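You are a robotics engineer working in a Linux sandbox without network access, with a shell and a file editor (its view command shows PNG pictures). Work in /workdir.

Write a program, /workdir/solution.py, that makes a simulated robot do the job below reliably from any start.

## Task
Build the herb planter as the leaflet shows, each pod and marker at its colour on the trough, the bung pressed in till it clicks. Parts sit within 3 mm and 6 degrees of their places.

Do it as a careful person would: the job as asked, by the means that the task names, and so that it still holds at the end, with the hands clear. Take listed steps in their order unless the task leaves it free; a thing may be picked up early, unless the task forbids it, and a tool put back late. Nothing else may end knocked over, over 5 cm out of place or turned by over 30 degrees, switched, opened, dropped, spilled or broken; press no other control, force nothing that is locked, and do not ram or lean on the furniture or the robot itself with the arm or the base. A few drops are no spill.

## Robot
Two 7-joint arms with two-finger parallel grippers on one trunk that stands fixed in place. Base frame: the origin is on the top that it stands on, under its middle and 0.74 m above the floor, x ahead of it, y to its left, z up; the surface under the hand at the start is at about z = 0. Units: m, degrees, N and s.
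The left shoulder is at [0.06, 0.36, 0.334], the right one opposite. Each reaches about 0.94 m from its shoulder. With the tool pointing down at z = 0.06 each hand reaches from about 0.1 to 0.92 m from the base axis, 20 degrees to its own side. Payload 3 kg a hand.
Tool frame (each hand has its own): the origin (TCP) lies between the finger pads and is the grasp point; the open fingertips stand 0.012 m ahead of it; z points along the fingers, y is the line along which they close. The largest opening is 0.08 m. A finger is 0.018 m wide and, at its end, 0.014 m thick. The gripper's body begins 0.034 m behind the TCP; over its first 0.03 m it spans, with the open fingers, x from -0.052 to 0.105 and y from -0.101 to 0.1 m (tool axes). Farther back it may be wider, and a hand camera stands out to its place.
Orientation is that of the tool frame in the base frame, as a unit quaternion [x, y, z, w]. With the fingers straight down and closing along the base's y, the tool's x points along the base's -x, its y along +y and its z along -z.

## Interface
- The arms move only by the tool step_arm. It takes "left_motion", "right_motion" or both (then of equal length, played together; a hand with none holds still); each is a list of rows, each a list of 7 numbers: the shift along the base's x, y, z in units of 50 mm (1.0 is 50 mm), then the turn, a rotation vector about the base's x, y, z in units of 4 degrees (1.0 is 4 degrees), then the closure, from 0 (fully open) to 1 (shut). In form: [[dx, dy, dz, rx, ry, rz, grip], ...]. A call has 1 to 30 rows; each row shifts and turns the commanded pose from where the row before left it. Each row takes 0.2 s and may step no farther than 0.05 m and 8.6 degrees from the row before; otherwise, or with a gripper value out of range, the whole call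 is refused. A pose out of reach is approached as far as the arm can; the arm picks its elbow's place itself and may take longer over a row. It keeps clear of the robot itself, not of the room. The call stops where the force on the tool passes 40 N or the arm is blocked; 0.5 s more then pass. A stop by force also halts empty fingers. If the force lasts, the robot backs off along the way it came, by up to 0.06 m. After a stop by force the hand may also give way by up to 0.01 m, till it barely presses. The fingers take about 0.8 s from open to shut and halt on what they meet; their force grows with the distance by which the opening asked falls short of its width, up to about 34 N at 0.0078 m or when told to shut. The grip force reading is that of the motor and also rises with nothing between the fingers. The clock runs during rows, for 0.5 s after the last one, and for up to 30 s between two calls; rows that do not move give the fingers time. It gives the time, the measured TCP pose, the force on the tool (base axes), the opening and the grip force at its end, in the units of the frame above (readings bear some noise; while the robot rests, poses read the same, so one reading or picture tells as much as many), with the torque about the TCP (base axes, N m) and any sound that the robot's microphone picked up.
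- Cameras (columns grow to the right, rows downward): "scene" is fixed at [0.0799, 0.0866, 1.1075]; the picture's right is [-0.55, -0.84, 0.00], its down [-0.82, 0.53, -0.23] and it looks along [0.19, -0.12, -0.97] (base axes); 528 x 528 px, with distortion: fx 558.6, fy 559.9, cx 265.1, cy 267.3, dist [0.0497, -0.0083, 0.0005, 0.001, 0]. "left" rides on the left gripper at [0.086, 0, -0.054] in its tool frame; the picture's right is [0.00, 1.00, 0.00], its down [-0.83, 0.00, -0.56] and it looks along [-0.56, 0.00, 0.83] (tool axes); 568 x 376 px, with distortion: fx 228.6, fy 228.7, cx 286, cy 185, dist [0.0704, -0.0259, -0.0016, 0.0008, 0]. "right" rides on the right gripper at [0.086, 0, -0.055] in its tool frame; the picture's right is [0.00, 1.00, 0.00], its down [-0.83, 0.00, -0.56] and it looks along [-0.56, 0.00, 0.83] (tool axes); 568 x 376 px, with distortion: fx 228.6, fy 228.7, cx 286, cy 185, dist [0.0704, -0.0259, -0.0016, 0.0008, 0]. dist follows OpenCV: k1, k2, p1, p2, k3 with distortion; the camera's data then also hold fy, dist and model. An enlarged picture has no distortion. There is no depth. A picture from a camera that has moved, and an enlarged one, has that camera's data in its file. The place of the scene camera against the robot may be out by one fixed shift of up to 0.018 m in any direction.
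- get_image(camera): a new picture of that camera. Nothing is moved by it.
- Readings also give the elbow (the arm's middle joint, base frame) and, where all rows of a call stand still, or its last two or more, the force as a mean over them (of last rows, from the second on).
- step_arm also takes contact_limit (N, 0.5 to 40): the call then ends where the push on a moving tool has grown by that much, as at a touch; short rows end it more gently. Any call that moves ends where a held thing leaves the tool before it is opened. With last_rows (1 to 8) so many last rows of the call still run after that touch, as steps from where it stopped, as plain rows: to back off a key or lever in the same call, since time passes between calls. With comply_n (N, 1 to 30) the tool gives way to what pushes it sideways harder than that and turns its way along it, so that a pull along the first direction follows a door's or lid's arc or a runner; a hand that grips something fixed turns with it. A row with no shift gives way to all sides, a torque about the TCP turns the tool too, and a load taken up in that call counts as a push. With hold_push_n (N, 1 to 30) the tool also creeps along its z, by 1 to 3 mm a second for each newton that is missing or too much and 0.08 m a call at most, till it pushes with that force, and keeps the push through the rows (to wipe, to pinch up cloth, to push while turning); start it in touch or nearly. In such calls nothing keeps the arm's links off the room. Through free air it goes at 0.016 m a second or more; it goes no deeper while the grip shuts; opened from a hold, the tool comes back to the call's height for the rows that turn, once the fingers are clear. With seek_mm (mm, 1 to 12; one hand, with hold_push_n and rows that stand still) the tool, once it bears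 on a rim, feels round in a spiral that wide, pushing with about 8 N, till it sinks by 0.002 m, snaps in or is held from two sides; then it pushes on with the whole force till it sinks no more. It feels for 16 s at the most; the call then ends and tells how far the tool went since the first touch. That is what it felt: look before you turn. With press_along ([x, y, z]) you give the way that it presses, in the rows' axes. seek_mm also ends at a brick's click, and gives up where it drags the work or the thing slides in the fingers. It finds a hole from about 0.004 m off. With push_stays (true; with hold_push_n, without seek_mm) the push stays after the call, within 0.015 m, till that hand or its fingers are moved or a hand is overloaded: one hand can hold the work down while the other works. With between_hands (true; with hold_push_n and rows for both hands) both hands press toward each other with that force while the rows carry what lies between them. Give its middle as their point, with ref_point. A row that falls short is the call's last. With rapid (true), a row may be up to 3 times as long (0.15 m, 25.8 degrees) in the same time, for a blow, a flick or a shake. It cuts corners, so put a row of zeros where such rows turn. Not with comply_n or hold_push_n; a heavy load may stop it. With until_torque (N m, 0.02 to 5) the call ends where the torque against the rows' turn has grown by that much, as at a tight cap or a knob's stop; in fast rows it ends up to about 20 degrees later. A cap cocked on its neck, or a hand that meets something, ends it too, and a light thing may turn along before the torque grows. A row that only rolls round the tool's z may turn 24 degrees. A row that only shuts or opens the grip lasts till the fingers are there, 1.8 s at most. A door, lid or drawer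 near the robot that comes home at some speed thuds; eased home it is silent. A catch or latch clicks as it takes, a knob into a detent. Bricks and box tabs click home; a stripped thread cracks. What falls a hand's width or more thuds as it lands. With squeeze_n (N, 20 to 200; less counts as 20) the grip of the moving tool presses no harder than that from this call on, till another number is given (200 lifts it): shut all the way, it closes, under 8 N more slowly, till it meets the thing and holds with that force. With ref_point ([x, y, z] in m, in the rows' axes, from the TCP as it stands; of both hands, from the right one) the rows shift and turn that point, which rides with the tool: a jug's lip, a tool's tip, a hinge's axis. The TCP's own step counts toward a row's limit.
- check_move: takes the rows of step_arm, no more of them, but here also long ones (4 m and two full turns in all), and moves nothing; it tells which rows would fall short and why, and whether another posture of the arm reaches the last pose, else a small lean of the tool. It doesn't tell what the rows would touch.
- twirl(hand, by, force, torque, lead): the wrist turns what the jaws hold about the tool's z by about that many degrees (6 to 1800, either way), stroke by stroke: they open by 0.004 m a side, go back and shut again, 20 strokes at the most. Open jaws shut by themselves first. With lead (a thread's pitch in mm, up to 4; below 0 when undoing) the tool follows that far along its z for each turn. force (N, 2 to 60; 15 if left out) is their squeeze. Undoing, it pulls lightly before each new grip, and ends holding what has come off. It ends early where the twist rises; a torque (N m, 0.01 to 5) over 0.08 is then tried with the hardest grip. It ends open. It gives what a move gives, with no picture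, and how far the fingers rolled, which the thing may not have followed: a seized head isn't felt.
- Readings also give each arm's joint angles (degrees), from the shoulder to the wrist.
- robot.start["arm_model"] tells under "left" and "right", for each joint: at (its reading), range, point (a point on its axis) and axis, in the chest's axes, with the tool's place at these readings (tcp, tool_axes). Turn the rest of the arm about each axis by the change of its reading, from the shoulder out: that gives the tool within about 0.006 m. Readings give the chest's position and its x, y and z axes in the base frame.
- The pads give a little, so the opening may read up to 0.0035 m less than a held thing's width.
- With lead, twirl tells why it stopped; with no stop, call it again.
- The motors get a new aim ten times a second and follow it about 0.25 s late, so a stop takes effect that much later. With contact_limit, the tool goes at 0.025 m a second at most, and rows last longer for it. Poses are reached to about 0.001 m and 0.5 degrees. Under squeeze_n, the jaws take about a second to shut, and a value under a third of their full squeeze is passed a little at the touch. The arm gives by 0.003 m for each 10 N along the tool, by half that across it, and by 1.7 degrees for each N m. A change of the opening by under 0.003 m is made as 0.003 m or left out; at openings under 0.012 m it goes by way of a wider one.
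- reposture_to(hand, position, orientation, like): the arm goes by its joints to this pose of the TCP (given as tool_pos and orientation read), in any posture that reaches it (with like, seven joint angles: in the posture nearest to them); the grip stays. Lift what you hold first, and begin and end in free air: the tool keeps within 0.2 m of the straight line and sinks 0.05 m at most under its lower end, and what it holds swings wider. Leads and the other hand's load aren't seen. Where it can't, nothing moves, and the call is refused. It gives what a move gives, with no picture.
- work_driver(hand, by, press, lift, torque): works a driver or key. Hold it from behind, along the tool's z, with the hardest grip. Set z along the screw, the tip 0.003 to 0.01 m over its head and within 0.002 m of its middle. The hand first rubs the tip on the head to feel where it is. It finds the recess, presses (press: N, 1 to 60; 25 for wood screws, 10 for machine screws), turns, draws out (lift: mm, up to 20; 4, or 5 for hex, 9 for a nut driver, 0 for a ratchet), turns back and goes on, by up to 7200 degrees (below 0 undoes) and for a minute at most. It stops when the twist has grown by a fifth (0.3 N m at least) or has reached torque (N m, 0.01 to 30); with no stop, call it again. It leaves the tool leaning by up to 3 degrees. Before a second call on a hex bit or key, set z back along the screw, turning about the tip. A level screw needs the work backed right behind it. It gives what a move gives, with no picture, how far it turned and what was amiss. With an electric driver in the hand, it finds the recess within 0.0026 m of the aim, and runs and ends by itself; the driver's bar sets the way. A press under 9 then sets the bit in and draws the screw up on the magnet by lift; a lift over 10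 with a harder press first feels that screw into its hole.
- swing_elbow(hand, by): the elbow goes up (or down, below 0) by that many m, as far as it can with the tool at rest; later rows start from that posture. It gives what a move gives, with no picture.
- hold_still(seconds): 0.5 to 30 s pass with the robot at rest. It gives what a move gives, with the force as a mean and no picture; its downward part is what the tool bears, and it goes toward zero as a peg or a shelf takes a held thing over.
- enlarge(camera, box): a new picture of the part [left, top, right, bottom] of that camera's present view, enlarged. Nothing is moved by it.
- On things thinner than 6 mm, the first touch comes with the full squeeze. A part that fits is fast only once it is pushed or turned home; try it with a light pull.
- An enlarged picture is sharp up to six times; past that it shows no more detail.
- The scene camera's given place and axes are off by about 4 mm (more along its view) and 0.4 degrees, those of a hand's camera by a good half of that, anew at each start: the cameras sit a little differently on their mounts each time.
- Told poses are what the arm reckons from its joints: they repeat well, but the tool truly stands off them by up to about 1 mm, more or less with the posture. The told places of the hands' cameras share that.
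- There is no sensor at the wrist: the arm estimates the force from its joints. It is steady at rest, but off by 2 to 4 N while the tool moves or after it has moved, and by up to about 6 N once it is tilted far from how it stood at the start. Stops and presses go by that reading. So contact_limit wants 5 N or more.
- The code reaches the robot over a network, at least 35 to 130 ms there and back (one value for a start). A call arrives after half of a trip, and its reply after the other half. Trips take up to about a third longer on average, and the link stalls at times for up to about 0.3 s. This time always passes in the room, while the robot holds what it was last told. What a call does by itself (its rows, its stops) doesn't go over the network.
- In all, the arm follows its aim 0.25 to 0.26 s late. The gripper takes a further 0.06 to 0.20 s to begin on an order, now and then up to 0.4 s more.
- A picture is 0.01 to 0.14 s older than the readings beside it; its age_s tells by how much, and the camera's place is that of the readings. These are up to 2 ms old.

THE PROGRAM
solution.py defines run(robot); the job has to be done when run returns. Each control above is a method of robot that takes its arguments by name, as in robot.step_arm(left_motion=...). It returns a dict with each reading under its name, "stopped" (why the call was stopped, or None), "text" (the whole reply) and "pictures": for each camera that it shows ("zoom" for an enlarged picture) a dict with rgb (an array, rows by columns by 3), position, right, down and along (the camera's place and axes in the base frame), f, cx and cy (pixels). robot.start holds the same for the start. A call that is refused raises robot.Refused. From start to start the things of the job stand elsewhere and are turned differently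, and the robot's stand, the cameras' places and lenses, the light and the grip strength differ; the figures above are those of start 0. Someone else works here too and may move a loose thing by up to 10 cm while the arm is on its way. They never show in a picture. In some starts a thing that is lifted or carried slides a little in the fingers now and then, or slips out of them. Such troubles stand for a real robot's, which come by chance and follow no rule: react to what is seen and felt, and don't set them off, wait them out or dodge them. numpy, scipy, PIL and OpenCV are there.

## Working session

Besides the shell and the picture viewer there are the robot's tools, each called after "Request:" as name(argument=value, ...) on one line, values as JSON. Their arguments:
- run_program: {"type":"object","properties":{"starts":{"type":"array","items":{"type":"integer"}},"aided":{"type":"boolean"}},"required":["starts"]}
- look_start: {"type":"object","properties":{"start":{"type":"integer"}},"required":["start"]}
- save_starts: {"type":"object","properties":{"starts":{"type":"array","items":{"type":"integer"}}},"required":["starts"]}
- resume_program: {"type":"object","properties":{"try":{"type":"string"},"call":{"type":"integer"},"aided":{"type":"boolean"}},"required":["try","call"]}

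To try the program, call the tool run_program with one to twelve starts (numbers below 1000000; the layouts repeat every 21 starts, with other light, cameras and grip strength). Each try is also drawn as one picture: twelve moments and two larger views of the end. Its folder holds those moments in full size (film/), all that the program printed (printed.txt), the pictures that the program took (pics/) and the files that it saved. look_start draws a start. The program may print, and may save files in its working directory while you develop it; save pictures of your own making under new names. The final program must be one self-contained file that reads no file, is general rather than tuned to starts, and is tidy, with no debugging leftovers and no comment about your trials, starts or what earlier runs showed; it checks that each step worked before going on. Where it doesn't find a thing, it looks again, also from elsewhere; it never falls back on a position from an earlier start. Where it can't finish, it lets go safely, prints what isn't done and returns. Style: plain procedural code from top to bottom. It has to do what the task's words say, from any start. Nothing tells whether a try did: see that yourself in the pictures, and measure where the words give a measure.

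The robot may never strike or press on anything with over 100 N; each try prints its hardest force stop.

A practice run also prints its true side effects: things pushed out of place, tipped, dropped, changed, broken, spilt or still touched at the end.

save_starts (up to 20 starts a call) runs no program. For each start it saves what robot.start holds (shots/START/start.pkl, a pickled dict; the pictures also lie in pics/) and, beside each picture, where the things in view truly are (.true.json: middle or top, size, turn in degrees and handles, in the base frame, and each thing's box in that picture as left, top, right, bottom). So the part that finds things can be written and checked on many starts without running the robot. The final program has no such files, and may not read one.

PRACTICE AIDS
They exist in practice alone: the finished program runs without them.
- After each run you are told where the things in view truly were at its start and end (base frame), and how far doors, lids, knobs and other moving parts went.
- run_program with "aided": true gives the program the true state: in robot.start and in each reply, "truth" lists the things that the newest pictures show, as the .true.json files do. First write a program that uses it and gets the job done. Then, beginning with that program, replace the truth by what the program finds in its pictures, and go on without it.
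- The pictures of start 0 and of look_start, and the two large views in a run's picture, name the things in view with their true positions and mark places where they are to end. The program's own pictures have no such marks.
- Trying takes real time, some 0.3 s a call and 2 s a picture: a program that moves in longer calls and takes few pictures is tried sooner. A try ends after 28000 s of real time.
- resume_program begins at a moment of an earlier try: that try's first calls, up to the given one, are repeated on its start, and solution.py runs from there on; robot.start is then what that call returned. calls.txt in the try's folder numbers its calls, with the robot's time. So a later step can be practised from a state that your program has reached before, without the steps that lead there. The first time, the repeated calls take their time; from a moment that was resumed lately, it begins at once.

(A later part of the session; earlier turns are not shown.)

```bash
cd /workdir && cat src/30_kin.py src/32_clear.py src/40_move.py
```

```text
# ---------------------------------------------------------------- the arms' kinematics

HANDS = ('left', 'right')
OTHER = {'left': 'right', 'right': 'left'}
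SHOULDER = {'left': np.array([60.0, 360.0, 334.0]), 'right': np.array([60.0, -360.0, 334.0])}
SIGNS = {'left': np.array([-1, 1, -1, 1, -1, 1, -1]), 'right': np.ones(7)}
JOINT_LOW = np.array([-164.0, -99, -164, 6, -164, -33, -209])
JOINT_HIGH = np.array([164.0, 99, 164, 174, 164, 179, 119])
REST = np.array([30.0, -25, -80, 110, 0, 105, -30])
FOLDED = np.array([0.0, -30, 0, 115, 0, 95, -30])
UPPER_ARM = np.array([82.5, 0, 316])
FOREARM = np.array([-82.5, 0, 384])
WRIST_TO_TCP = np.array([-88, 0, 207.1])


def link_frames(hand, joints):
    """Poses of the shoulder, upper arm, elbow, forearm, wrist and tool."""
    q = np.moveaxis(np.asarray(joints, float) * SIGNS[hand], -1, 0)
    shoulder = frame(SHOULDER[hand], rot(2, q[0]))
    upper = shoulder @ frame(axes=rot(1, q[1]) @ rot(2, q[2]))
    elbow = upper @ frame(UPPER_ARM, rot(1, q[3]))
    fore = elbow @ frame(FOREARM, rot(2, q[4]))
    wrist = fore @ frame(axes=rot(1, q[5]))
    return [shoulder, upper, elbow, fore, wrist, wrist @ frame(WRIST_TO_TCP, rot(2, q[6]))]


def tool_at(hand, joints):
    return link_frames(hand, joints)[-1]


def joint_room(joints):
    return np.minimum(joints - JOINT_LOW, JOINT_HIGH - joints).min(-1)


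def postures(hand, pose, last=np.arange(-201.0, 112, 4)):
    """All postures within the joints' ranges that give a tool pose, for these angles of the last joint."""
    q7 = np.asarray(last, float) * SIGNS[hand][6]
    axes = pose[:3, :3] @ rot(2, -q7)
    back = SHOULDER[hand] - (pose[:3, 3] - axes @ WRIST_TO_TCP)
    a, b = np.linalg.norm(UPPER_ARM), np.linalg.norm(FOREARM)
    bend = ((back ** 2).sum(1) - a * a - b * b) / (2 * a * b)
    q4 = np.degrees(np.arccos(np.clip(bend, -1, 1))) + angle(UPPER_ARM, FOREARM)
    in_elbow = -rot(1, -q4) @ UPPER_ARM - FOREARM
    in_wrist = np.einsum('nji,nj->ni', axes, back)
    sine = -in_wrist[:, 1] / in_elbow[:, 0]
    valid = (np.abs(bend) < 1) & (np.abs(sine) < 1)
    found = []
    first = np.degrees(np.arcsin(np.clip(sine, -1, 1)))
    for q5 in (first, wrapped(180 - first)):
        q6 = np.degrees(np.arctan2(np.cos(np.radians(q5)) * in_elbow[:, 0], in_elbow[:, 2])
                        - np.arctan2(in_wrist[:, 0], in_wrist[:, 2]))
        m = axes @ rot(1, -q6) @ rot(2, -q5) @ rot(1, -q4)
        for side in (1, -1):
            q1 = np.degrees(np.arctan2(side * m[:, 1, 2], side * m[:, 0, 2]))
            q2 = side * np.degrees(np.arccos(np.clip(m[:, 2, 2], -1, 1)))
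            q3 = np.degrees(np.arctan2(side * m[:, 2, 1], -side * m[:, 2, 0]))
            found.append(np.stack([q1, q2, q3, q4, q5, wrapped(q6), q7], 1)[valid] * SIGNS[hand])
    found = np.concatenate(found)
    return found[joint_room(found) > 0]


def follow(hand, joints, poses):
    """The postures that small joint steps lead to along some tool poses, or None where they can't."""
    q, track = np.array(joints, float), []
    for pose in poses:
        for _ in range(12):
            tools = tool_at(hand, q + np.vstack([np.zeros(7), np.eye(7) * 0.01]))
            miss = np.concatenate([pose[:3, 3] - tools[0, :3, 3], 4 * turn_between(tools[0], pose)])
            if np.linalg.norm(miss) < 0.3:
                break
            spin = tools[1:, :3, :3] @ tools[0, :3, :3].T
            rates = 100 * np.hstack([tools[1:, :3, 3] - tools[0, :3, 3], 4 * np.degrees(spin[:, [2, 0, 1], [1, 2, 0]])])
            free = np.clip(np.minimum(q - JOINT_LOW, JOINT_HIGH - q) / 10, 0.05, 1)[:, None] * rates
            step = free @ np.linalg.solve(rates.T @ free + 0.01 * np.eye(6), miss)
            q = q + step * min(1, 12 / np.abs(step).max())
        else:
            return None
        if joint_room(q) < 1.5:
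            return None
        track.append(q)
    return np.array(track)
# ---------------------------------------------------------------- keeping clear

# Balls (x, y, z, radius) that fill the links, in the frames of link_frames.
LINK_BALLS = [
    [(0, 0, -190, 62), (0, 0, -130, 62), (0, -35, -65, 62), (0, -65, 0, 64), (0, 0, 0, 64), (0, 65, 0, 64)],
    [(0, 35, 65, 62), (0, 0, 125, 62), (0, 0, 185, 62), (20, 0, 240, 62), (55, 35, 285, 58), (82, 55, 316, 60)],
    [(0, -55, 0, 60), (-40, -35, 40, 58), (-82, 0, 100, 60), (-82, 0, 160, 60)],
    [(0, 45, -180, 48), (0, 80, -130, 35), (0, 88, -80, 38), (0, 82, 0, 52), (0, 30, 0, 54)],
    [(0, 0, 0, 52), (-44, 0, 0, 48), (-88, 0, -35, 48), (-88, 0, 10, 48), (-88, 0, 55, 46)],
    [(0, 0, -135, 46), (0, -65, -125, 26), (0, 60, -112, 14), (0, 88, -105, 16)],
]
BALL_LINK = np.concatenate([[link] * len(balls) for link, balls in enumerate(LINK_BALLS)])
BALL_RADII = np.concatenate(LINK_BALLS)[:, 3]
PALM_BALLS = np.array(
    [(x, y, -42, 8) for x in (-12, 0, 12) for y in np.linspace(-92, 92, 19)]
    + [(0, y, z, 21) for z in (-60, -82) for y in np.linspace(-81, 81, 11)]
    + [(x, y, -50, 6) for x in (-47, -36) for y in (-11, 0, 11)]
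    + [(-41, y, z, 14) for y in (-5, 5) for z in (-62, -76)]
    + [(92, -8, -66, 20), (92, 8, -66, 20), (35, 0, -90, 9), (50, 0, -84, 9), (65, 0, -78, 9)], float)
FINGER_BALLS = np.array(
    [(x, y, 9, 3) for x in (-4, 0, 4) for y in (3, 7, 11.5)]
    + [(x, y, z, 3) for x in (-6.5, 0, 6.5) for y in (3, 11.5) for z in (6, 0, -5)]
    + [(x, y, z, 4) for x in (-7, 0, 7) for y, z in ((15, -12), (21, -20), (22, -28))]
    + [(x, y, z, 4) for x in (-7, 7) for y, z in ((12, -13), (17, -24))], float)
HULL_BALLS = np.array([(0, y, z, 25) for z in (-57, -84) for y in np.linspace(-78, 78, 5)]
                      + [(92, 0, -66, 26), (-41, 0, -62, 18)] + [(0, y, z, 11) for y in (-22, 22) for z in (2, -22)], float)


def finger_balls(opening):
    one = FINGER_BALLS + [0, opening / 2, 0, 0]
    return np.vstack([one, one * [1, -1, 1, 1]])


def ball_gap(solids, poses, balls, cap=40):
    """For each pose, the room between the balls that ride on it and the solids."""
    gaps = distance(solids, carry(poses, balls[:, :3]), cap + balls[:, 3].max()) - balls[:, 3]
    return np.minimum(gaps.min(-1), cap)


def arm_balls(hand, joints):
    frames = link_frames(hand, joints)
    centres = [carry(at, np.array(balls, float)[:, :3]) for at, balls in zip(frames, LINK_BALLS)]
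    return np.concatenate(centres, -2), frames[-1]


def pair_gap(centres, radii, others, other_radii):
    apart = np.linalg.norm(centres[..., :, None, :] - others[..., None, :, :], axis=-1)
    return (apart - radii[:, None] - other_radii).min((-1, -2))


def self_gap(hand, joints, other_joints, load=None):
    """For each posture, the room between the arm and the rest of the robot, less what the robot insists on."""
    centres, tools = arm_balls(hand, joints)
    others, other_tool = arm_balls(OTHER[hand], other_joints)
    others = np.vstack([others, carry(other_tool, HULL_BALLS[:, :3])])
    other_radii = np.concatenate([BALL_RADII, HULL_BALLS[:, 3] + 25])
    hull = HULL_BALLS if load is None else np.vstack([HULL_BALLS, load[::max(1, len(load) // 24)]])
    ends = np.concatenate([centres[:, BALL_LINK > 2], carry(tools, hull[:, :3])], 1)
    end_radii = np.concatenate([BALL_RADII[BALL_LINK > 2], hull[:, 3]])
    middle = (BALL_LINK == 1) | (BALL_LINK == 2)
    trunk = np.arange(len(BALL_LINK)) < 8
    return np.min([(distance(BODY, ends, 140) - end_radii).min(-1) - 4, pair_gap(ends, end_radii, others, other_radii),
                   pair_gap(centres[:, middle], BALL_RADII[middle], others, other_radii) - 15,
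                   pair_gap(ends, end_radii, centres[:, trunk], BALL_RADII[trunk])], 0) - 12


def arm_gap(hand, joints, solids, other_joints, load=None):
    """For each posture, the room between the arm's links and some solids or the rest of the robot."""
    moving = BALL_LINK > 0
    gap = (distance(solids, arm_balls(hand, joints)[0][:, moving], 110) - BALL_RADII[moving]).min(-1)
    return np.minimum(gap, self_gap(hand, joints, other_joints, load))


def posture_cost(hand, joints):
    """Low for a natural posture: elbow up, wrist not flipped, joints away from their ends."""
    elbow = link_frames(hand, joints)[2][..., 2, 3]
    room = np.minimum(joints - JOINT_LOW, JOINT_HIGH - joints)
    return ((np.maximum(0, 20 - room) ** 2).sum(-1) / 40 + np.maximum(0, 640 - elbow) / 30
            + np.abs(joints[..., [0, 2, 4]]).sum(-1) / 60 + np.maximum(0, 22 - joints[..., 3] + 30) / 3)


def joint_line(start, end):
    count = int(np.abs(end - start).sum() / 2.5) + 2
    return start + np.linspace(0, 1, count)[:, None] * (end - start)


def line_is_free(hand, start, end, scene, margin):
    """Whether the arm, with its hand and load, passes from one posture to another with this margin."""
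    joints = joint_line(start, end)
    tools = tool_at(hand, joints)
    if ball_gap(scene['solids'], tools, scene['balls']).min() < margin:
        return False
    return arm_gap(hand, joints[::2], scene['solids'], scene['other'], scene['load']).min() >= margin


def joint_route(hand, start, end, scene):
    """Postures to pass through from start to end, or None."""
    ends = np.array([start, end])
    room = min(ball_gap(scene['solids'], tool_at(hand, ends), scene['balls']).min(),
               arm_gap(hand, ends, scene['solids'], scene['other'], scene['load']).min())
    margin = min(14, room - 3)
    if line_is_free(hand, start, end, scene, margin):
        return [end]
    tools = tool_at(hand, ends)
    for rise in (30, 70, 120, 180):
        height = tools[:, 2, 3].max() + rise
        tracks = [follow(hand, q, [shifted(tool, UP * (height - tool[2, 3]) * k / 4) for k in range(1, 5)])
                  for q, tool in zip(ends, tools)]
        stops = [track[-1] for track in tracks if track is not None]
        for middle in [[stop] for stop in stops] + [stops]:
            route = [start] + middle + [end]
            if all(line_is_free(hand, a, b, scene, margin) for a, b in zip(route, route[1:])):
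                return route[1:]
    folded = [np.concatenate([q[:1], FOLDED[1:6], q[6:]]) for q in ends]
    for middle in ([(folded[0] + folded[1]) / 2], folded[:1], folded[1:], folded):
        route = [start] + middle + [end]
        if all(line_is_free(hand, a, b, scene, margin) for a, b in zip(route, route[1:])):
            return route[1:]
    chance = np.random.default_rng(0)
    trees = [[[start]], [[end]]]
    for attempt in range(300):
        tree, far_tree = trees[attempt % 2], trees[1 - attempt % 2]
        aim = start + chance.random() * (end - start) + chance.normal(0, 15 + attempt / 6, 7)
        aim = np.clip(aim, JOINT_LOW + 8, JOINT_HIGH - 8)
        branch = min(tree, key=lambda path: np.abs(path[-1] - aim).sum())
        if tool_at(hand, aim)[2, 3] > 700 or not line_is_free(hand, branch[-1], aim, scene, margin):
            continue
        tree.append(branch + [aim])
        for path in sorted(far_tree, key=lambda path: np.abs(path[-1] - aim).sum())[:3]:
            if line_is_free(hand, aim, path[-1], scene, margin):
                route = tree[-1] + path[::-1]
                return (route if attempt % 2 == 0 else route[::-1])[1:]
    return None
# ---------------------------------------------------------------- moving

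def note(reply):
    if 'left_tool_pos' in reply:
        now['readings'] = reply
        now['seen tool'] = {}
        now['heard'] += str(reply.get('heard', ''))
    return reply


def reading(hand, name):
    return np.array(now['readings'][hand + '_' + name], float)


def joints_of(hand):
    return reading(hand, 'joint angles')


def opening_of(hand):
    return 1000 * float(reading(hand, 'opening'))


def tool_of(hand):
    """The tool's pose; a picture taken since the last move tells it more finely than the readings."""
    if hand in now['seen tool']:
        return now['seen tool'][hand]
    return frame(1000 * reading(hand, 'tool_pos') + now['tool offset'][hand],
                 Rotation.from_quat(reading(hand, 'orientation')).as_matrix())


def aim_of(hand):
    """The commanded pose, round which the tool scatters by some tenths of a mm and up to half a degree."""
    return shifted(now['aim'][hand], now['tool offset'][hand])


def play(hand, rows, **options):
    """Runs rows of shifts (mm) and turns (degrees) and keeps track of the commanded pose; gives the reason for a stop."""
    rows = np.array(rows, float)
    rows[:, :3] = np.diff(rows[:, :3].cumsum(0).round(1), axis=0, prepend=0)
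    for batch in np.split(rows, range(30, len(rows), 30)):
        motion = [[*(row[:3] / 50).tolist(), *(row[3:] / 4).tolist(), now['closure'][hand]] for row in batch]
        stopped = note(now['robot'].step_arm(**{hand + '_motion': motion}, **options))['stopped']
        path = [now['aim'][hand]]
        for step in np.repeat(batch / 8, 8, axis=0):
            path.append(frame(path[-1][:3, 3] + step[:3], turn(step[3:]) @ path[-1][:3, :3]))
        reached = shifted(tool_of(hand), -now['tool offset'][hand])
        nearest = min(path, key=lambda pose: np.linalg.norm((pose - reached)[:3, 3]))
        astray = np.linalg.norm((nearest - reached)[:3, 3]) > 2 or 'measured' in (stopped or '') or 'hold_push_n' in options
        now['aim'][hand] = reached if astray else nearest if stopped else path[-1]
        if stopped:
            return stopped
    return None


def rows_to(start, end, stride):
    step = np.concatenate([end[:3, 3] - start[:3, 3], turn_between(start, end)])
    count = int(np.ceil(max(1, np.linalg.norm(step[:3]) / stride, np.linalg.norm(step[3:]) / 5)))
    return [step / count] * count


def set_jaws(hand, opening, **options):
    now['closure'][hand] = float(np.clip(1 - opening / 80, 0, 1))
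    return play(hand, [np.zeros(6)] * (5 if opening else 7), **options)


def scene_for(hand, opening=None, other=None):
    """What a moving arm has to reckon with."""
    part = now['held'][hand]
    load = None if part is None else load_balls(part['kind'], part['in hand'])
    balls = [PALM_BALLS, finger_balls(opening_of(hand) if opening is None else opening)]
    return {'solids': solids_around(part) + FENCE, 'load': load, 'other': joints_of(OTHER[hand]) if other is None else other,
            'balls': np.vstack(balls + ([] if load is None else [load]))}


def glide(hand, tools):
    """Takes the tool through some poses by rows."""
    stops = [now['aim'][hand], *tools]
    play(hand, [row for start, end in zip(stops, stops[1:]) for row in rows_to(start, end, 30)] + [np.zeros(6)] * 2)


def reposture(hand, joints):
    """Asks the robot to go to a posture by its joints; tells whether it agreed to."""
    pose = tool_at(hand, joints)
    try:
        reply = note(now['robot'].reposture_to(hand=hand, position=(pose[:3, 3] / 1000).tolist(), like=joints.tolist(),
                                               orientation=Rotation.from_matrix(pose[:3, :3]).as_quat().tolist()))
    except now['robot'].Refused:
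        return False
    now['aim'][hand] = shifted(tool_of(hand), -now['tool offset'][hand]) if reply['stopped'] else pose
    return True


def swing(hand, joints, splits=5):
    """Goes to a posture in legs short enough for the tool to stay near a straight line and for the robot to agree;
    the shortest go by rows. Tells whether the arm got there."""
    start = joints_of(hand)
    tools = tool_at(hand, joint_line(start, joints))
    places = tools[:, :3, 3]
    chord = places[0] + np.linspace(0, 1, len(places))[:, None] * (places[-1] - places[0])
    straight = np.linalg.norm(places - chord, axis=1).max() < 150 and places[:, 2].min() > places[[0, -1], 2].min() - 30
    if not (straight and reposture(hand, joints)):
        if splits and np.abs(joints - start).max() > 12:
            return swing(hand, (start + joints) / 2, splits - 1) and swing(hand, joints, splits - 1)
        glide(hand, tools[::-3][::-1])
    elbows = link_frames(hand, [joints, joints_of(hand)])[2][:, :3, 3]
    return np.linalg.norm(tool_of(hand)[:3, 3] - places[-1]) < 6 and np.linalg.norm(elbows[0] - elbows[1]) < 90


def miss_cost(hand, tools):
    """High for tool poses near those at which a hand has failed before."""
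    marks = np.array([(0, 0, -150), (60, 0, 0)])
    aparts = [np.linalg.norm(carry(tools, marks) - carry(tool, marks), axis=-1).max(-1) for tool in now['missed'][hand]]
    return sum(30 * np.maximum(0, 1 - apart / 50) for apart in aparts)


def travel(hand, joints):
    """Goes to a posture through free air; the other arm makes way where it has to."""
    if np.abs(joints - joints_of(hand)).max() < 1:
        return True
    scene = scene_for(hand)
    in_the_way = self_gap(hand, joint_line(joints_of(hand), joints)[::2], scene['other'], scene['load']).min() < 90
    if in_the_way and joints is not REST and np.abs(scene['other'] - REST).max() > 10:
        travel(OTHER[hand], REST)
        scene = scene_for(hand)
    route = joint_route(hand, joints_of(hand), joints, scene)
    if route is not None and all(swing(hand, stop) for stop in route):
        return True
    now['missed'][hand].append(tool_at(hand, joints))
    return False


def best_posture(hand, poses, costs=None):
    """The handiest free posture that gives one of these tool poses, or None."""
    scene = scene_for(hand, other=REST)
    poses = np.array(poses)
    costs = np.zeros(len(poses)) if costs is None else np.array(costs, float)
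    costs = costs + miss_cost(hand, poses)
    free = ball_gap(scene['solids'], poses, scene['balls']) > 17
    options = [(postures(hand, pose, np.arange(-197.0, 108, 8)), cost) for pose, cost in zip(poses[free], costs[free])]
    if not options:
        return None
    joints = np.concatenate([found for found, _ in options])
    costs = np.concatenate([np.full(len(found), cost) for found, cost in options])
    costs = costs + posture_cost(hand, joints) + np.abs(joints - joints_of(hand)).max(-1) / 60
    joints = joints[np.argsort(costs)][:400]
    joints = joints[joint_room(joints) > 4]
    if not len(joints):
        return None
    joints = joints[arm_gap(hand, joints, scene['solids'], REST, scene['load']) > 17]
    return joints[0] if len(joints) else None
```

```bash
cd /workdir && cat src/50_cam.py src/55_colour.py src/60_fit.py
```

```text
# ---------------------------------------------------------------- taking pictures

MOUNT = {hand: frame([85.65, 0, height], rot(2, 90) @ rot(0, -34.2)) for hand, height in (('left', -54.6), ('right', -53.7))}


def camera_of(view):
    return view['told'] @ now['camera fix'][view['hand']]


def project(view, points, camera=None):
    local = carry(inverse(camera_of(view) if camera is None else camera), points)
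    return view['centre'] + view['f'] * local[..., :2] / np.maximum(local[..., 2:], 1e-3)


def rays(view, pixels):
    flat = (np.asarray(pixels, float) - view['centre']) / view['f']
    return unit(np.concatenate([flat, np.ones(flat.shape[:-1] + (1,))], -1) @ camera_of(view)[:3, :3].T)


def in_picture(view, pixels, border=2):
    return ((pixels > border) & (pixels < np.array(view['rgb'].shape[1::-1]) - 1 - border)).all(-1)


def make_view(hand, picture, opening):
    axes = Rotation.from_matrix(np.array([picture['right'], picture['down'], picture['along']]).T).as_matrix()
    told = frame(1000 * np.array(picture['position']), axes)
    return {'hand': hand, 'told': told, 'tool': told @ inverse(MOUNT[hand]), 'opening': opening, 'f': picture['f'],
            'centre': np.array([picture['cx'], picture['cy']]), 'rgb': np.asarray(picture['rgb']),
            'smooth': cv2.GaussianBlur(np.float32(picture['rgb']), (0, 0), 0.7)}


def photograph(hand, window):
    """An enlarged picture of a window (left, top, right, bottom) of a hand's camera."""
    picture = now['robot'].enlarge(camera=hand, box=[float(v) for v in window])['pictures']['zoom']
    view = make_view(hand, picture, opening_of(hand))
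    now['seen tool'][hand] = view['tool']
    now['tool offset'][hand] = view['tool'][:3, 3] - 1000 * reading(hand, 'tool_pos')
    return view


def close_up(hand, points, spare=8):
    """A picture that just takes in these points, with some mm to spare."""
    lens = now['lens'][hand]
    size = np.array(lens['rgb'].shape[1::-1], float)
    local = carry(inverse(tool_of(hand) @ MOUNT[hand] @ now['camera fix'][hand]), points)
    flat = np.clip(local[:, :2] / np.maximum(local[:, 2:], 10), -1.3, 1.3)
    square = (flat ** 2).sum(1, keepdims=True)
    pixels = [lens['cx'], lens['cy']] + lens['f'] * flat * (1 + lens['dist'][0] * square + lens['dist'][1] * square ** 2)
    low, high = np.clip(pixels.min(0), 0, size), np.clip(pixels.max(0), 0, size)
    extent = high - low + 2 * spare * lens['f'] / max(np.median(local[:, 2]), 60)
    half = size / 2 * np.clip((extent / size).max(), 1 / 6, 1)
    middle = np.clip((low + high) / 2, half, size - half)
    return photograph(hand, np.concatenate([np.maximum(middle - half, 0), np.minimum(middle + half, size)]))


def wide_views(hand):
    """Two pictures that cover all that a hand's camera sees beyond its fingers."""
    height, width = now['lens'][hand]['rgb'].shape[:2]
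    return [photograph(hand, [left, 0, left + width * 2 // 3, height * 2 // 3]) for left in (0, width - width * 2 // 3)]


def aim_camera(hand, target, bearing, slant, reach, leeway=25):
    """Brings a hand's camera to look at a point: toward a bearing, slanting from the vertical, from a distance."""
    poses, costs = [], []
    for swerve in np.arange(-leeway, leeway + 1, 12.5 if leeway < 60 else 20):
        for lean, back in ((0, 0), (-10, 0), (10, 0), (0, 50), (-10, 50), (20, 50)):
            sight = rot(2, bearing + swerve) @ rot(1, -slant - lean) @ -UP
            axes = rot(2, bearing + swerve) @ rot(1, 21 - slant - lean) @ DOWN
            poses.append(frame(target - (reach + back) * sight - axes @ MOUNT[hand][:3, 3], axes))
            costs.append(3 * abs(swerve) / leeway + abs(lean) / 5 + back / 20)
    joints = best_posture(hand, poses, costs)
    if joints is None or not travel(hand, joints):
        return False
    play(hand, [np.zeros(6)])
    return True
# ---------------------------------------------------------------- colours

# Ranges of log(red / green), log(blue / green) and log brightness for each colour, and how soft their ends are.
COLOURS = {
    'trough': [(-0.12, 0.01, -0.50, -0.20, 3.3, 6, 0.025)],
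    'cream': [(0.05, 0.18, -0.36, -0.17, 4.3, 6, 0.02), (-0.02, 0.12, -0.25, 0.03, 5.47, 6, 0.02)],
    'white': [(-0.03, 0.04, -0.08, 0.03, 5.2, 6, 0.02), (0.0, 0.12, -0.22, -0.05, 5.42, 6, 0.02)],
    'black': [(-0.03, 0.14, -0.2, 0.0, 0, 3.6, 0.03), (0.04, 0.13, -0.16, -0.04, 0, 4.7, 0.025)],
    'brown': [(0.15, 0.36, -0.45, -0.15, 0, 4.2, 0.03)],
    'wood': [(0.22, 0.42, -0.7, -0.38, 4.1, 5.4, 0.04)],
    'teal': [(-0.5, -0.19, -0.12, 0.16, 3.3, 5.5, 0.025)],
    'green': [(-0.8, -0.33, -1.0, -0.42, 0, 6, 0.06)],
    'purple': [(0.22, 0.65, 0.28, 0.75, 0, 6, 0.06)],
    'yellow': [(0.0, 0.4, -1.9, -0.85, 3.3, 6, 0.06)],
    'orange': [(0.5, 0.9, -1.1, -0.45, 3.3, 6, 0.06)],
    'red': [(0.85, 1.4, -0.42, -0.05, 3.3, 6, 0.06)],
}
TROUGH_TINT = np.array([-0.025, -0.27])


def tint_of(rgb):
    logs = np.log(rgb + np.float32(8))
    return logs[..., 0] - logs[..., 1], logs[..., 2] - logs[..., 1], logs.sum(-1) / 3


def likeness(view, colour, rgb):
    """From 0 to 1, how well some pixels of a view match a colour."""
    red, blue, light = tint_of(rgb)
    cast = np.float32(now['colour cast'][view['hand']])
    best = 0
    for *ends, softness in COLOURS[colour]:
        excess = sum(((value - np.clip(value, low, high)) / soft) ** 2 for value, low, high, soft
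                     in zip((red - cast[0], blue - cast[1], light), ends[::2], ends[1::2], (softness, softness, 0.1)))
        best = np.maximum(best, np.exp(-0.5 * excess))
    return best


def colour_map(view, colour):
    """Where a view shows a colour; black has to be darker than its surroundings, which a broad shadow is not."""
    like = likeness(view, colour, view['smooth'])
    if colour == 'black':
        light = tint_of(cv2.GaussianBlur(view['smooth'], (0, 0), 1.5))[2]
        size = int(min(75 * view['f'] / view['told'][2, 3], 200))
        like *= np.clip((cv2.morphologyEx(light, cv2.MORPH_CLOSE, np.ones((size, size))) - light) / 0.3, 0, 1)
    return like


def edge_weight(view, colour, contrast, inside, outside):
    """How much a step in a picture looks like the border of a piece of this colour."""
    if colour in ('glass', 'teal'):
        return 0.8 * contrast ** 2 / (contrast ** 2 + 0.03 ** 2)
    if colour == 'clear':
        veiled = np.where(outside.mean(-1) < 55, inside[..., 1] > outside[..., 1], inside[..., 0] < outside[..., 0])
        return 0.8 * veiled * contrast ** 2 / (contrast ** 2 + 0.04 ** 2)
    match = likeness(view, colour, inside) * (1 - 0.5 * likeness(view, colour, outside))
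    return contrast ** 2 / (contrast ** 2 + 0.07 ** 2) * (0.3 + 0.7 * match)


def balance_colours(views, trough):
    """Takes each camera's colour cast from the top of the trough."""
    spots = carry(trough, [(u, v, TOP) for u in np.arange(-155, 156, 10) for v in (45, -47)])
    for hand in HANDS:
        samples = []
        for view in views:
            pixels = project(view, spots)
            if view['hand'] == hand:
                columns, rows = pixels[in_picture(view, pixels)].round().astype(int).T
                samples.extend(view['smooth'][rows, columns])
        samples = np.array([sample for sample in samples if 60 < sample[1] < 235])
        if len(samples) > 10:
            now['colour cast'][hand] = np.clip(np.median(tint_of(samples)[:2], axis=1) - TROUGH_TINT, -0.12, 0.12)
# ---------------------------------------------------------------- fitting a part's outline to pictures

# Kinds of parts whose edges show also where the same colour lies on both sides.
CREASED = ('bung', 'marker')


def piece_edges(solid, eye):
    """Points and directions along the rims, edges and outlines of one solid."""
    shape, at, size = solid
    lines, points, tangents = [], [], []
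    heights = [-size[2], size[2]] if size[2] > 0.1 else [size[2]]
    if shape == 'box':
        corners = np.array([(-1, -1), (1, -1), (1, 1), (-1, 1)]) * size[:2]
        lines += [([*corners[k - 1], z], [*corners[k], z]) for k in range(4) for z in heights]
        lines += [([*corner, -size[2]], [*corner, size[2]]) for corner in corners]
    else:
        for z in heights:
            radius = size[int(z > 0)]
            around = np.linspace(0, 2 * np.pi, int(14 + 1.3 * radius), endpoint=False)
            points.append(np.stack([radius * np.cos(around), radius * np.sin(around), np.full(len(around), z)], 1))
            tangents.append(np.stack([-np.sin(around), np.cos(around), 0 * around], 1))
        x, y, z = (eye - at[:3, 3]) @ at[:3, :3]
        cosine = (size[:2].mean() + z * (size[1] - size[0]) / (2 * size[2])) / np.hypot(x, y)
        if abs(cosine) < 1:
            for a in np.arctan2(y, x) + np.array([-1, 1]) * np.arccos(cosine):
                lines.append([[r * np.cos(a), r * np.sin(a), z] for r, z in zip(size[:2], (-size[2], size[2]))])
    for start, end in np.array(lines):
        length = np.linalg.norm(end - start)
        if length > 3:
            count = int(1.6 * length ** 0.55)
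            points.append(start + ((np.arange(count) + 1) / (count + 1))[:, None] * (end - start))
            tangents.append(np.tile((end - start) / length, (count, 1)))
    return carry(at, np.vstack(points)), np.vstack(tangents) @ at[:3, :3].T


def outline(kind, pose, eye):
    """The edges of a part that show from the eye: points, tangents, outward normals and the colour inside."""
    colours = np.array([colour for colour, _ in PIECES[kind]] + ['none'])
    solids = placed(pose, [solid for _, solid in PIECES[kind]])
    edges = [piece_edges(solid, eye) for solid in solids]
    owner = np.concatenate([[k] * len(points) for k, (points, _) in enumerate(edges)])
    points, tangents = (np.vstack(column) for column in zip(*edges))
    normals = unit(np.cross(points - eye, tangents))
    probes = unit(np.vstack([points - 0.15 * normals, points + 0.15 * normals]) - eye)
    ranges = np.linalg.norm(points - eye, axis=1)
    depths = np.array([ray_entry(solid, eye, probes) for solid in solids] + [np.full(len(probes), 1e6)])
    clear = np.isin(colours, ('clear', 'glass'))
    depths[np.ix_(clear, np.tile(~clear[owner], 2))] = np.inf
    first, depths = depths.argmin(0).reshape(2, -1), depths.min(0).reshape(2, -1)
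    flipped = first[0] != owner
    normals[flipped] *= -1
    inner, outer = np.where(flipped, first[::-1], first)
    beyond = np.where(flipped, depths[0], depths[1]) - ranges
    keep = (inner == owner) & (beyond > -0.8) & ((colours[inner] != colours[outer]) | (beyond > 4) | (family(kind) in CREASED))
    marks = colours[owner] == 'mark'
    normals[marks] *= -1
    inside = colours[np.where(marks, outer, owner)]
    keep &= inside != 'none'
    return points[keep], tangents[keep], normals[keep], inside[keep]


def hand_solids(tool, opening):
    """The gripper, for telling what it hides."""
    solids = [box([-22, -102, -110], [22, 102, -33]), box([-54, -18, -90], [-28, 18, -43])]
    for side in (1, -1):
        solids += [slab(21, 17, -7, 13, 0, side * (opening / 2 + 6.5)), slab(22, 18, -19, -7, 0, side * (opening / 2 + 14)),
                   slab(22, 22, -34, -19, 0, side * (opening / 2 + 17))]
    return placed(tool, solids)


def edge_candidates(view, kind, pose, hiders, reach):
    """For each visible edge point of a part, the four likeliest steps in the picture within reach (mm) of it."""
    camera = camera_of(view)
    eye = camera[:3, 3]
    points, tangents, normals, colours = outline(kind, pose, eye)
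    keep = in_picture(view, project(view, points, camera), 3) & ((points - eye) @ camera[:3, 2] > 20)
    keep[keep] = ~hidden(hiders + hand_solids(view['tool'], view['opening']), eye, points[keep] + 0.7 * normals[keep])
    if keep.sum() < 4:
        return None
    points, tangents, normals, colours = points[keep], tangents[keep], normals[keep], colours[keep]
    pixels = project(view, points, camera)
    across = (project(view, points + 0.1 * normals, camera) - pixels) * 10
    along = unit(project(view, points + 0.1 * tangents, camera) - pixels)
    pixel_size = 1 / np.linalg.norm(across, axis=1)
    count = int(np.clip(reach / np.median(pixel_size), 4, 60) / 0.7) + 4
    offsets = 0.7 * np.arange(-count, count + 1) * pixel_size[:, None]
    grid = pixels[:, None] + offsets[..., None] * across[:, None]
    profile = sum(cv2.remap(view['smooth'], np.float32(grid + k * along[:, None]), None, cv2.INTER_LINEAR,
                            borderMode=cv2.BORDER_REPLICATE) for k in (-1.3, 0, 1.3)) / 3
    slope = np.linalg.norm(profile[:, 2:] - profile[:, :-2], axis=2)
    before, middle, after = slope[:, 2:-4], slope[:, 3:-3], slope[:, 4:-2]
    places = offsets[:, 4:-4] + 0.35 * pixel_size[:, None] * np.clip((before - after) / (before - 2 * middle + after - 1e-6), -1, 1)
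    inside, outside = profile[:, 1:-7], profile[:, 7:-1]
    contrast = middle / (profile[:, 4:-4].mean(2) + 25)
    weights = np.zeros(middle.shape)
    for colour in set(colours):
        rows = colours == colour
        weights[rows] = edge_weight(view, colour, contrast[rows], inside[rows], outside[rows])
    weights *= (middle > before) & (middle >= after)
    best = np.argsort(-weights * np.exp(-0.3 * (places / reach) ** 2), axis=1)[:, :4]
    return {'points': points, 'normals': normals, 'places': np.take_along_axis(places, best, 1),
            'weights': np.take_along_axis(weights, best, 1), 'blur': np.hypot(0.6 * pixel_size, 0.12)}


def shows(view, points):
    """Whether the box round these points reaches into a view."""
    pixels = project(view, points)
    return (pixels.max(0) > 0).all() and (pixels.min(0) < view['rgb'].shape[1::-1]).all()


def joined(matches):
    return {key: np.concatenate([match[key] for match in matches]) for key in matches[0]}


def motion_rates(match, pivot):
    """How each edge point moves outward with the shifts and turns of a frame."""
    lever = np.cross(match['points'] - pivot[:3, 3], match['normals'])
    return np.hstack([match['normals'] @ pivot[:3, :3], np.radians(lever @ pivot[:3, :3])])


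def agreement(match, moves, width):
    """For each set of outward moves and each edge point, how well its candidates agree with the move."""
    misses = (match['places'] - moves[..., None]) / np.hypot(match['blur'], width)[:, None]
    return match['weights'] / (1 + 0.5 * misses ** 2) ** 2


def search_motion(match, rates, spread, slack):
    """The motion within its spread that most edge points agree on, by narrowing random trials."""
    chance = np.random.default_rng(1)
    some = slice(None, None, 1 + len(rates) // 260)
    match, rates = {key: value[some] for key, value in match.items()}, rates[some]
    middle, scatter = np.zeros(len(spread)), np.diag(spread ** 2)
    for _ in range(5):
        trials = chance.multivariate_normal(middle, scatter, 350, method='cholesky')
        trials[0] = middle
        width = np.hypot(slack, 0.35 * np.sqrt(((rates @ scatter) * rates).sum(1).mean()))
        scores = agreement(match, trials @ rates.T, width).max(-1).mean(-1) * (1 - 0.012 * ((trials / spread) ** 2).sum(1))
        elite = trials[np.argsort(-scores)[:18]]
        middle, scatter = elite[:9].mean(0), np.cov(elite.T) + 0.08 * scatter
    return middle


def settle_motion(match, rates, spread, motion, origin, slack):
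    """Robust least squares from a first motion; gives the motion and its covariance."""
    index = np.arange(len(rates))
    for width in slack + np.array([0.8, 0.5, 0.3, 0.15, 0.05, 0, 0]):
        votes = agreement(match, rates @ motion, width)
        pick = votes.argmax(1)
        weights = votes[index, pick] / (match['blur'] ** 2 + slack ** 2) * min(1, 3 * len(spread) ** 2 / len(rates))
        information = rates.T @ (weights[:, None] * rates) + np.diag(spread ** -2)
        motion = np.linalg.solve(information, rates.T @ (weights * match['places'][index, pick]) + origin / spread ** 2)
    return motion, np.linalg.inv(information)


def fit(views, kind, pose, spread, hiders, pivot=None, slack=0.3):
    """Fits a part to pictures from a first pose, which may be off by spread (three shifts, three turns of the
    pivot frame). Gives the pose, the share of its outline that is seen, and how many points could be seen."""
    spread = np.array(spread, float)
    pivot = frame(carry(pose, middle_of(kind))) if pivot is None else pivot
    views = [view for view in views if shows(view, carry(pose, corners_of(kind)))]
    total, score, count = np.zeros(6), 0, 0
    reach = 2 * spread[:3].max() + np.radians(2 * spread[3:].max()) * min(span_of(kind), 120) / 2 + 1
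    for stage, reach in enumerate((reach, reach / 3 + 1, 1.5)):
        matches = [edge_candidates(view, kind, pose, hiders, reach) for view in views]
        matches = [match for match in matches if match]
        if not matches:
            return pose, 0, 0
        match = joined(matches)
        rates = motion_rates(match, pivot)
        motion = search_motion(match, rates, spread / (1 + 2 * stage), slack) if stage < 2 else np.zeros(6)
        motion, _ = settle_motion(match, rates, spread, motion, -total, slack)
        step = pivot @ frame(motion[:3], turn(motion[3:])) @ inverse(pivot)
        pose, pivot, total = trued(step @ pose), shifted(pivot, pivot[:3, :3] @ motion[:3]), total + motion
        score, count = agreement(match, rates @ motion, slack + 0.15).max(1).mean(), len(rates)
    return pose, score, count


def calibrate(views, trough):
    """Finds the trough's pose together with how each hand's camera sits on its mount."""
    spread = np.array([8, 8, 0.5, 0.1, 0.1, 3] + [2, 2, 2, 0.3, 0.3, 0.3] * 2)
    total = np.zeros(18)
    for reach, slack in ((10, 3), (6, 1.5), (3, 0.6), (2, 0.3)):
        matches, rates = [], []
        for view in views:
            match = edge_candidates(view, 'trough', trough, [], reach)
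            if match:
                own = -motion_rates(match, camera_of(view))
                matches.append(match)
                rates.append(np.hstack([motion_rates(match, trough)] + [own * (view['hand'] == hand) for hand in HANDS]))
        motion, _ = settle_motion(joined(matches), np.vstack(rates), spread, np.zeros(18), -total, slack)
        total += motion
        steps = [frame(step[:3], turn(step[3:])) for step in motion.reshape(3, 6)]
        trough = trough @ steps[0]
        for hand, step in zip(HANDS, steps[1:]):
            now['camera fix'][hand] = now['camera fix'][hand] @ step
    return trough
```

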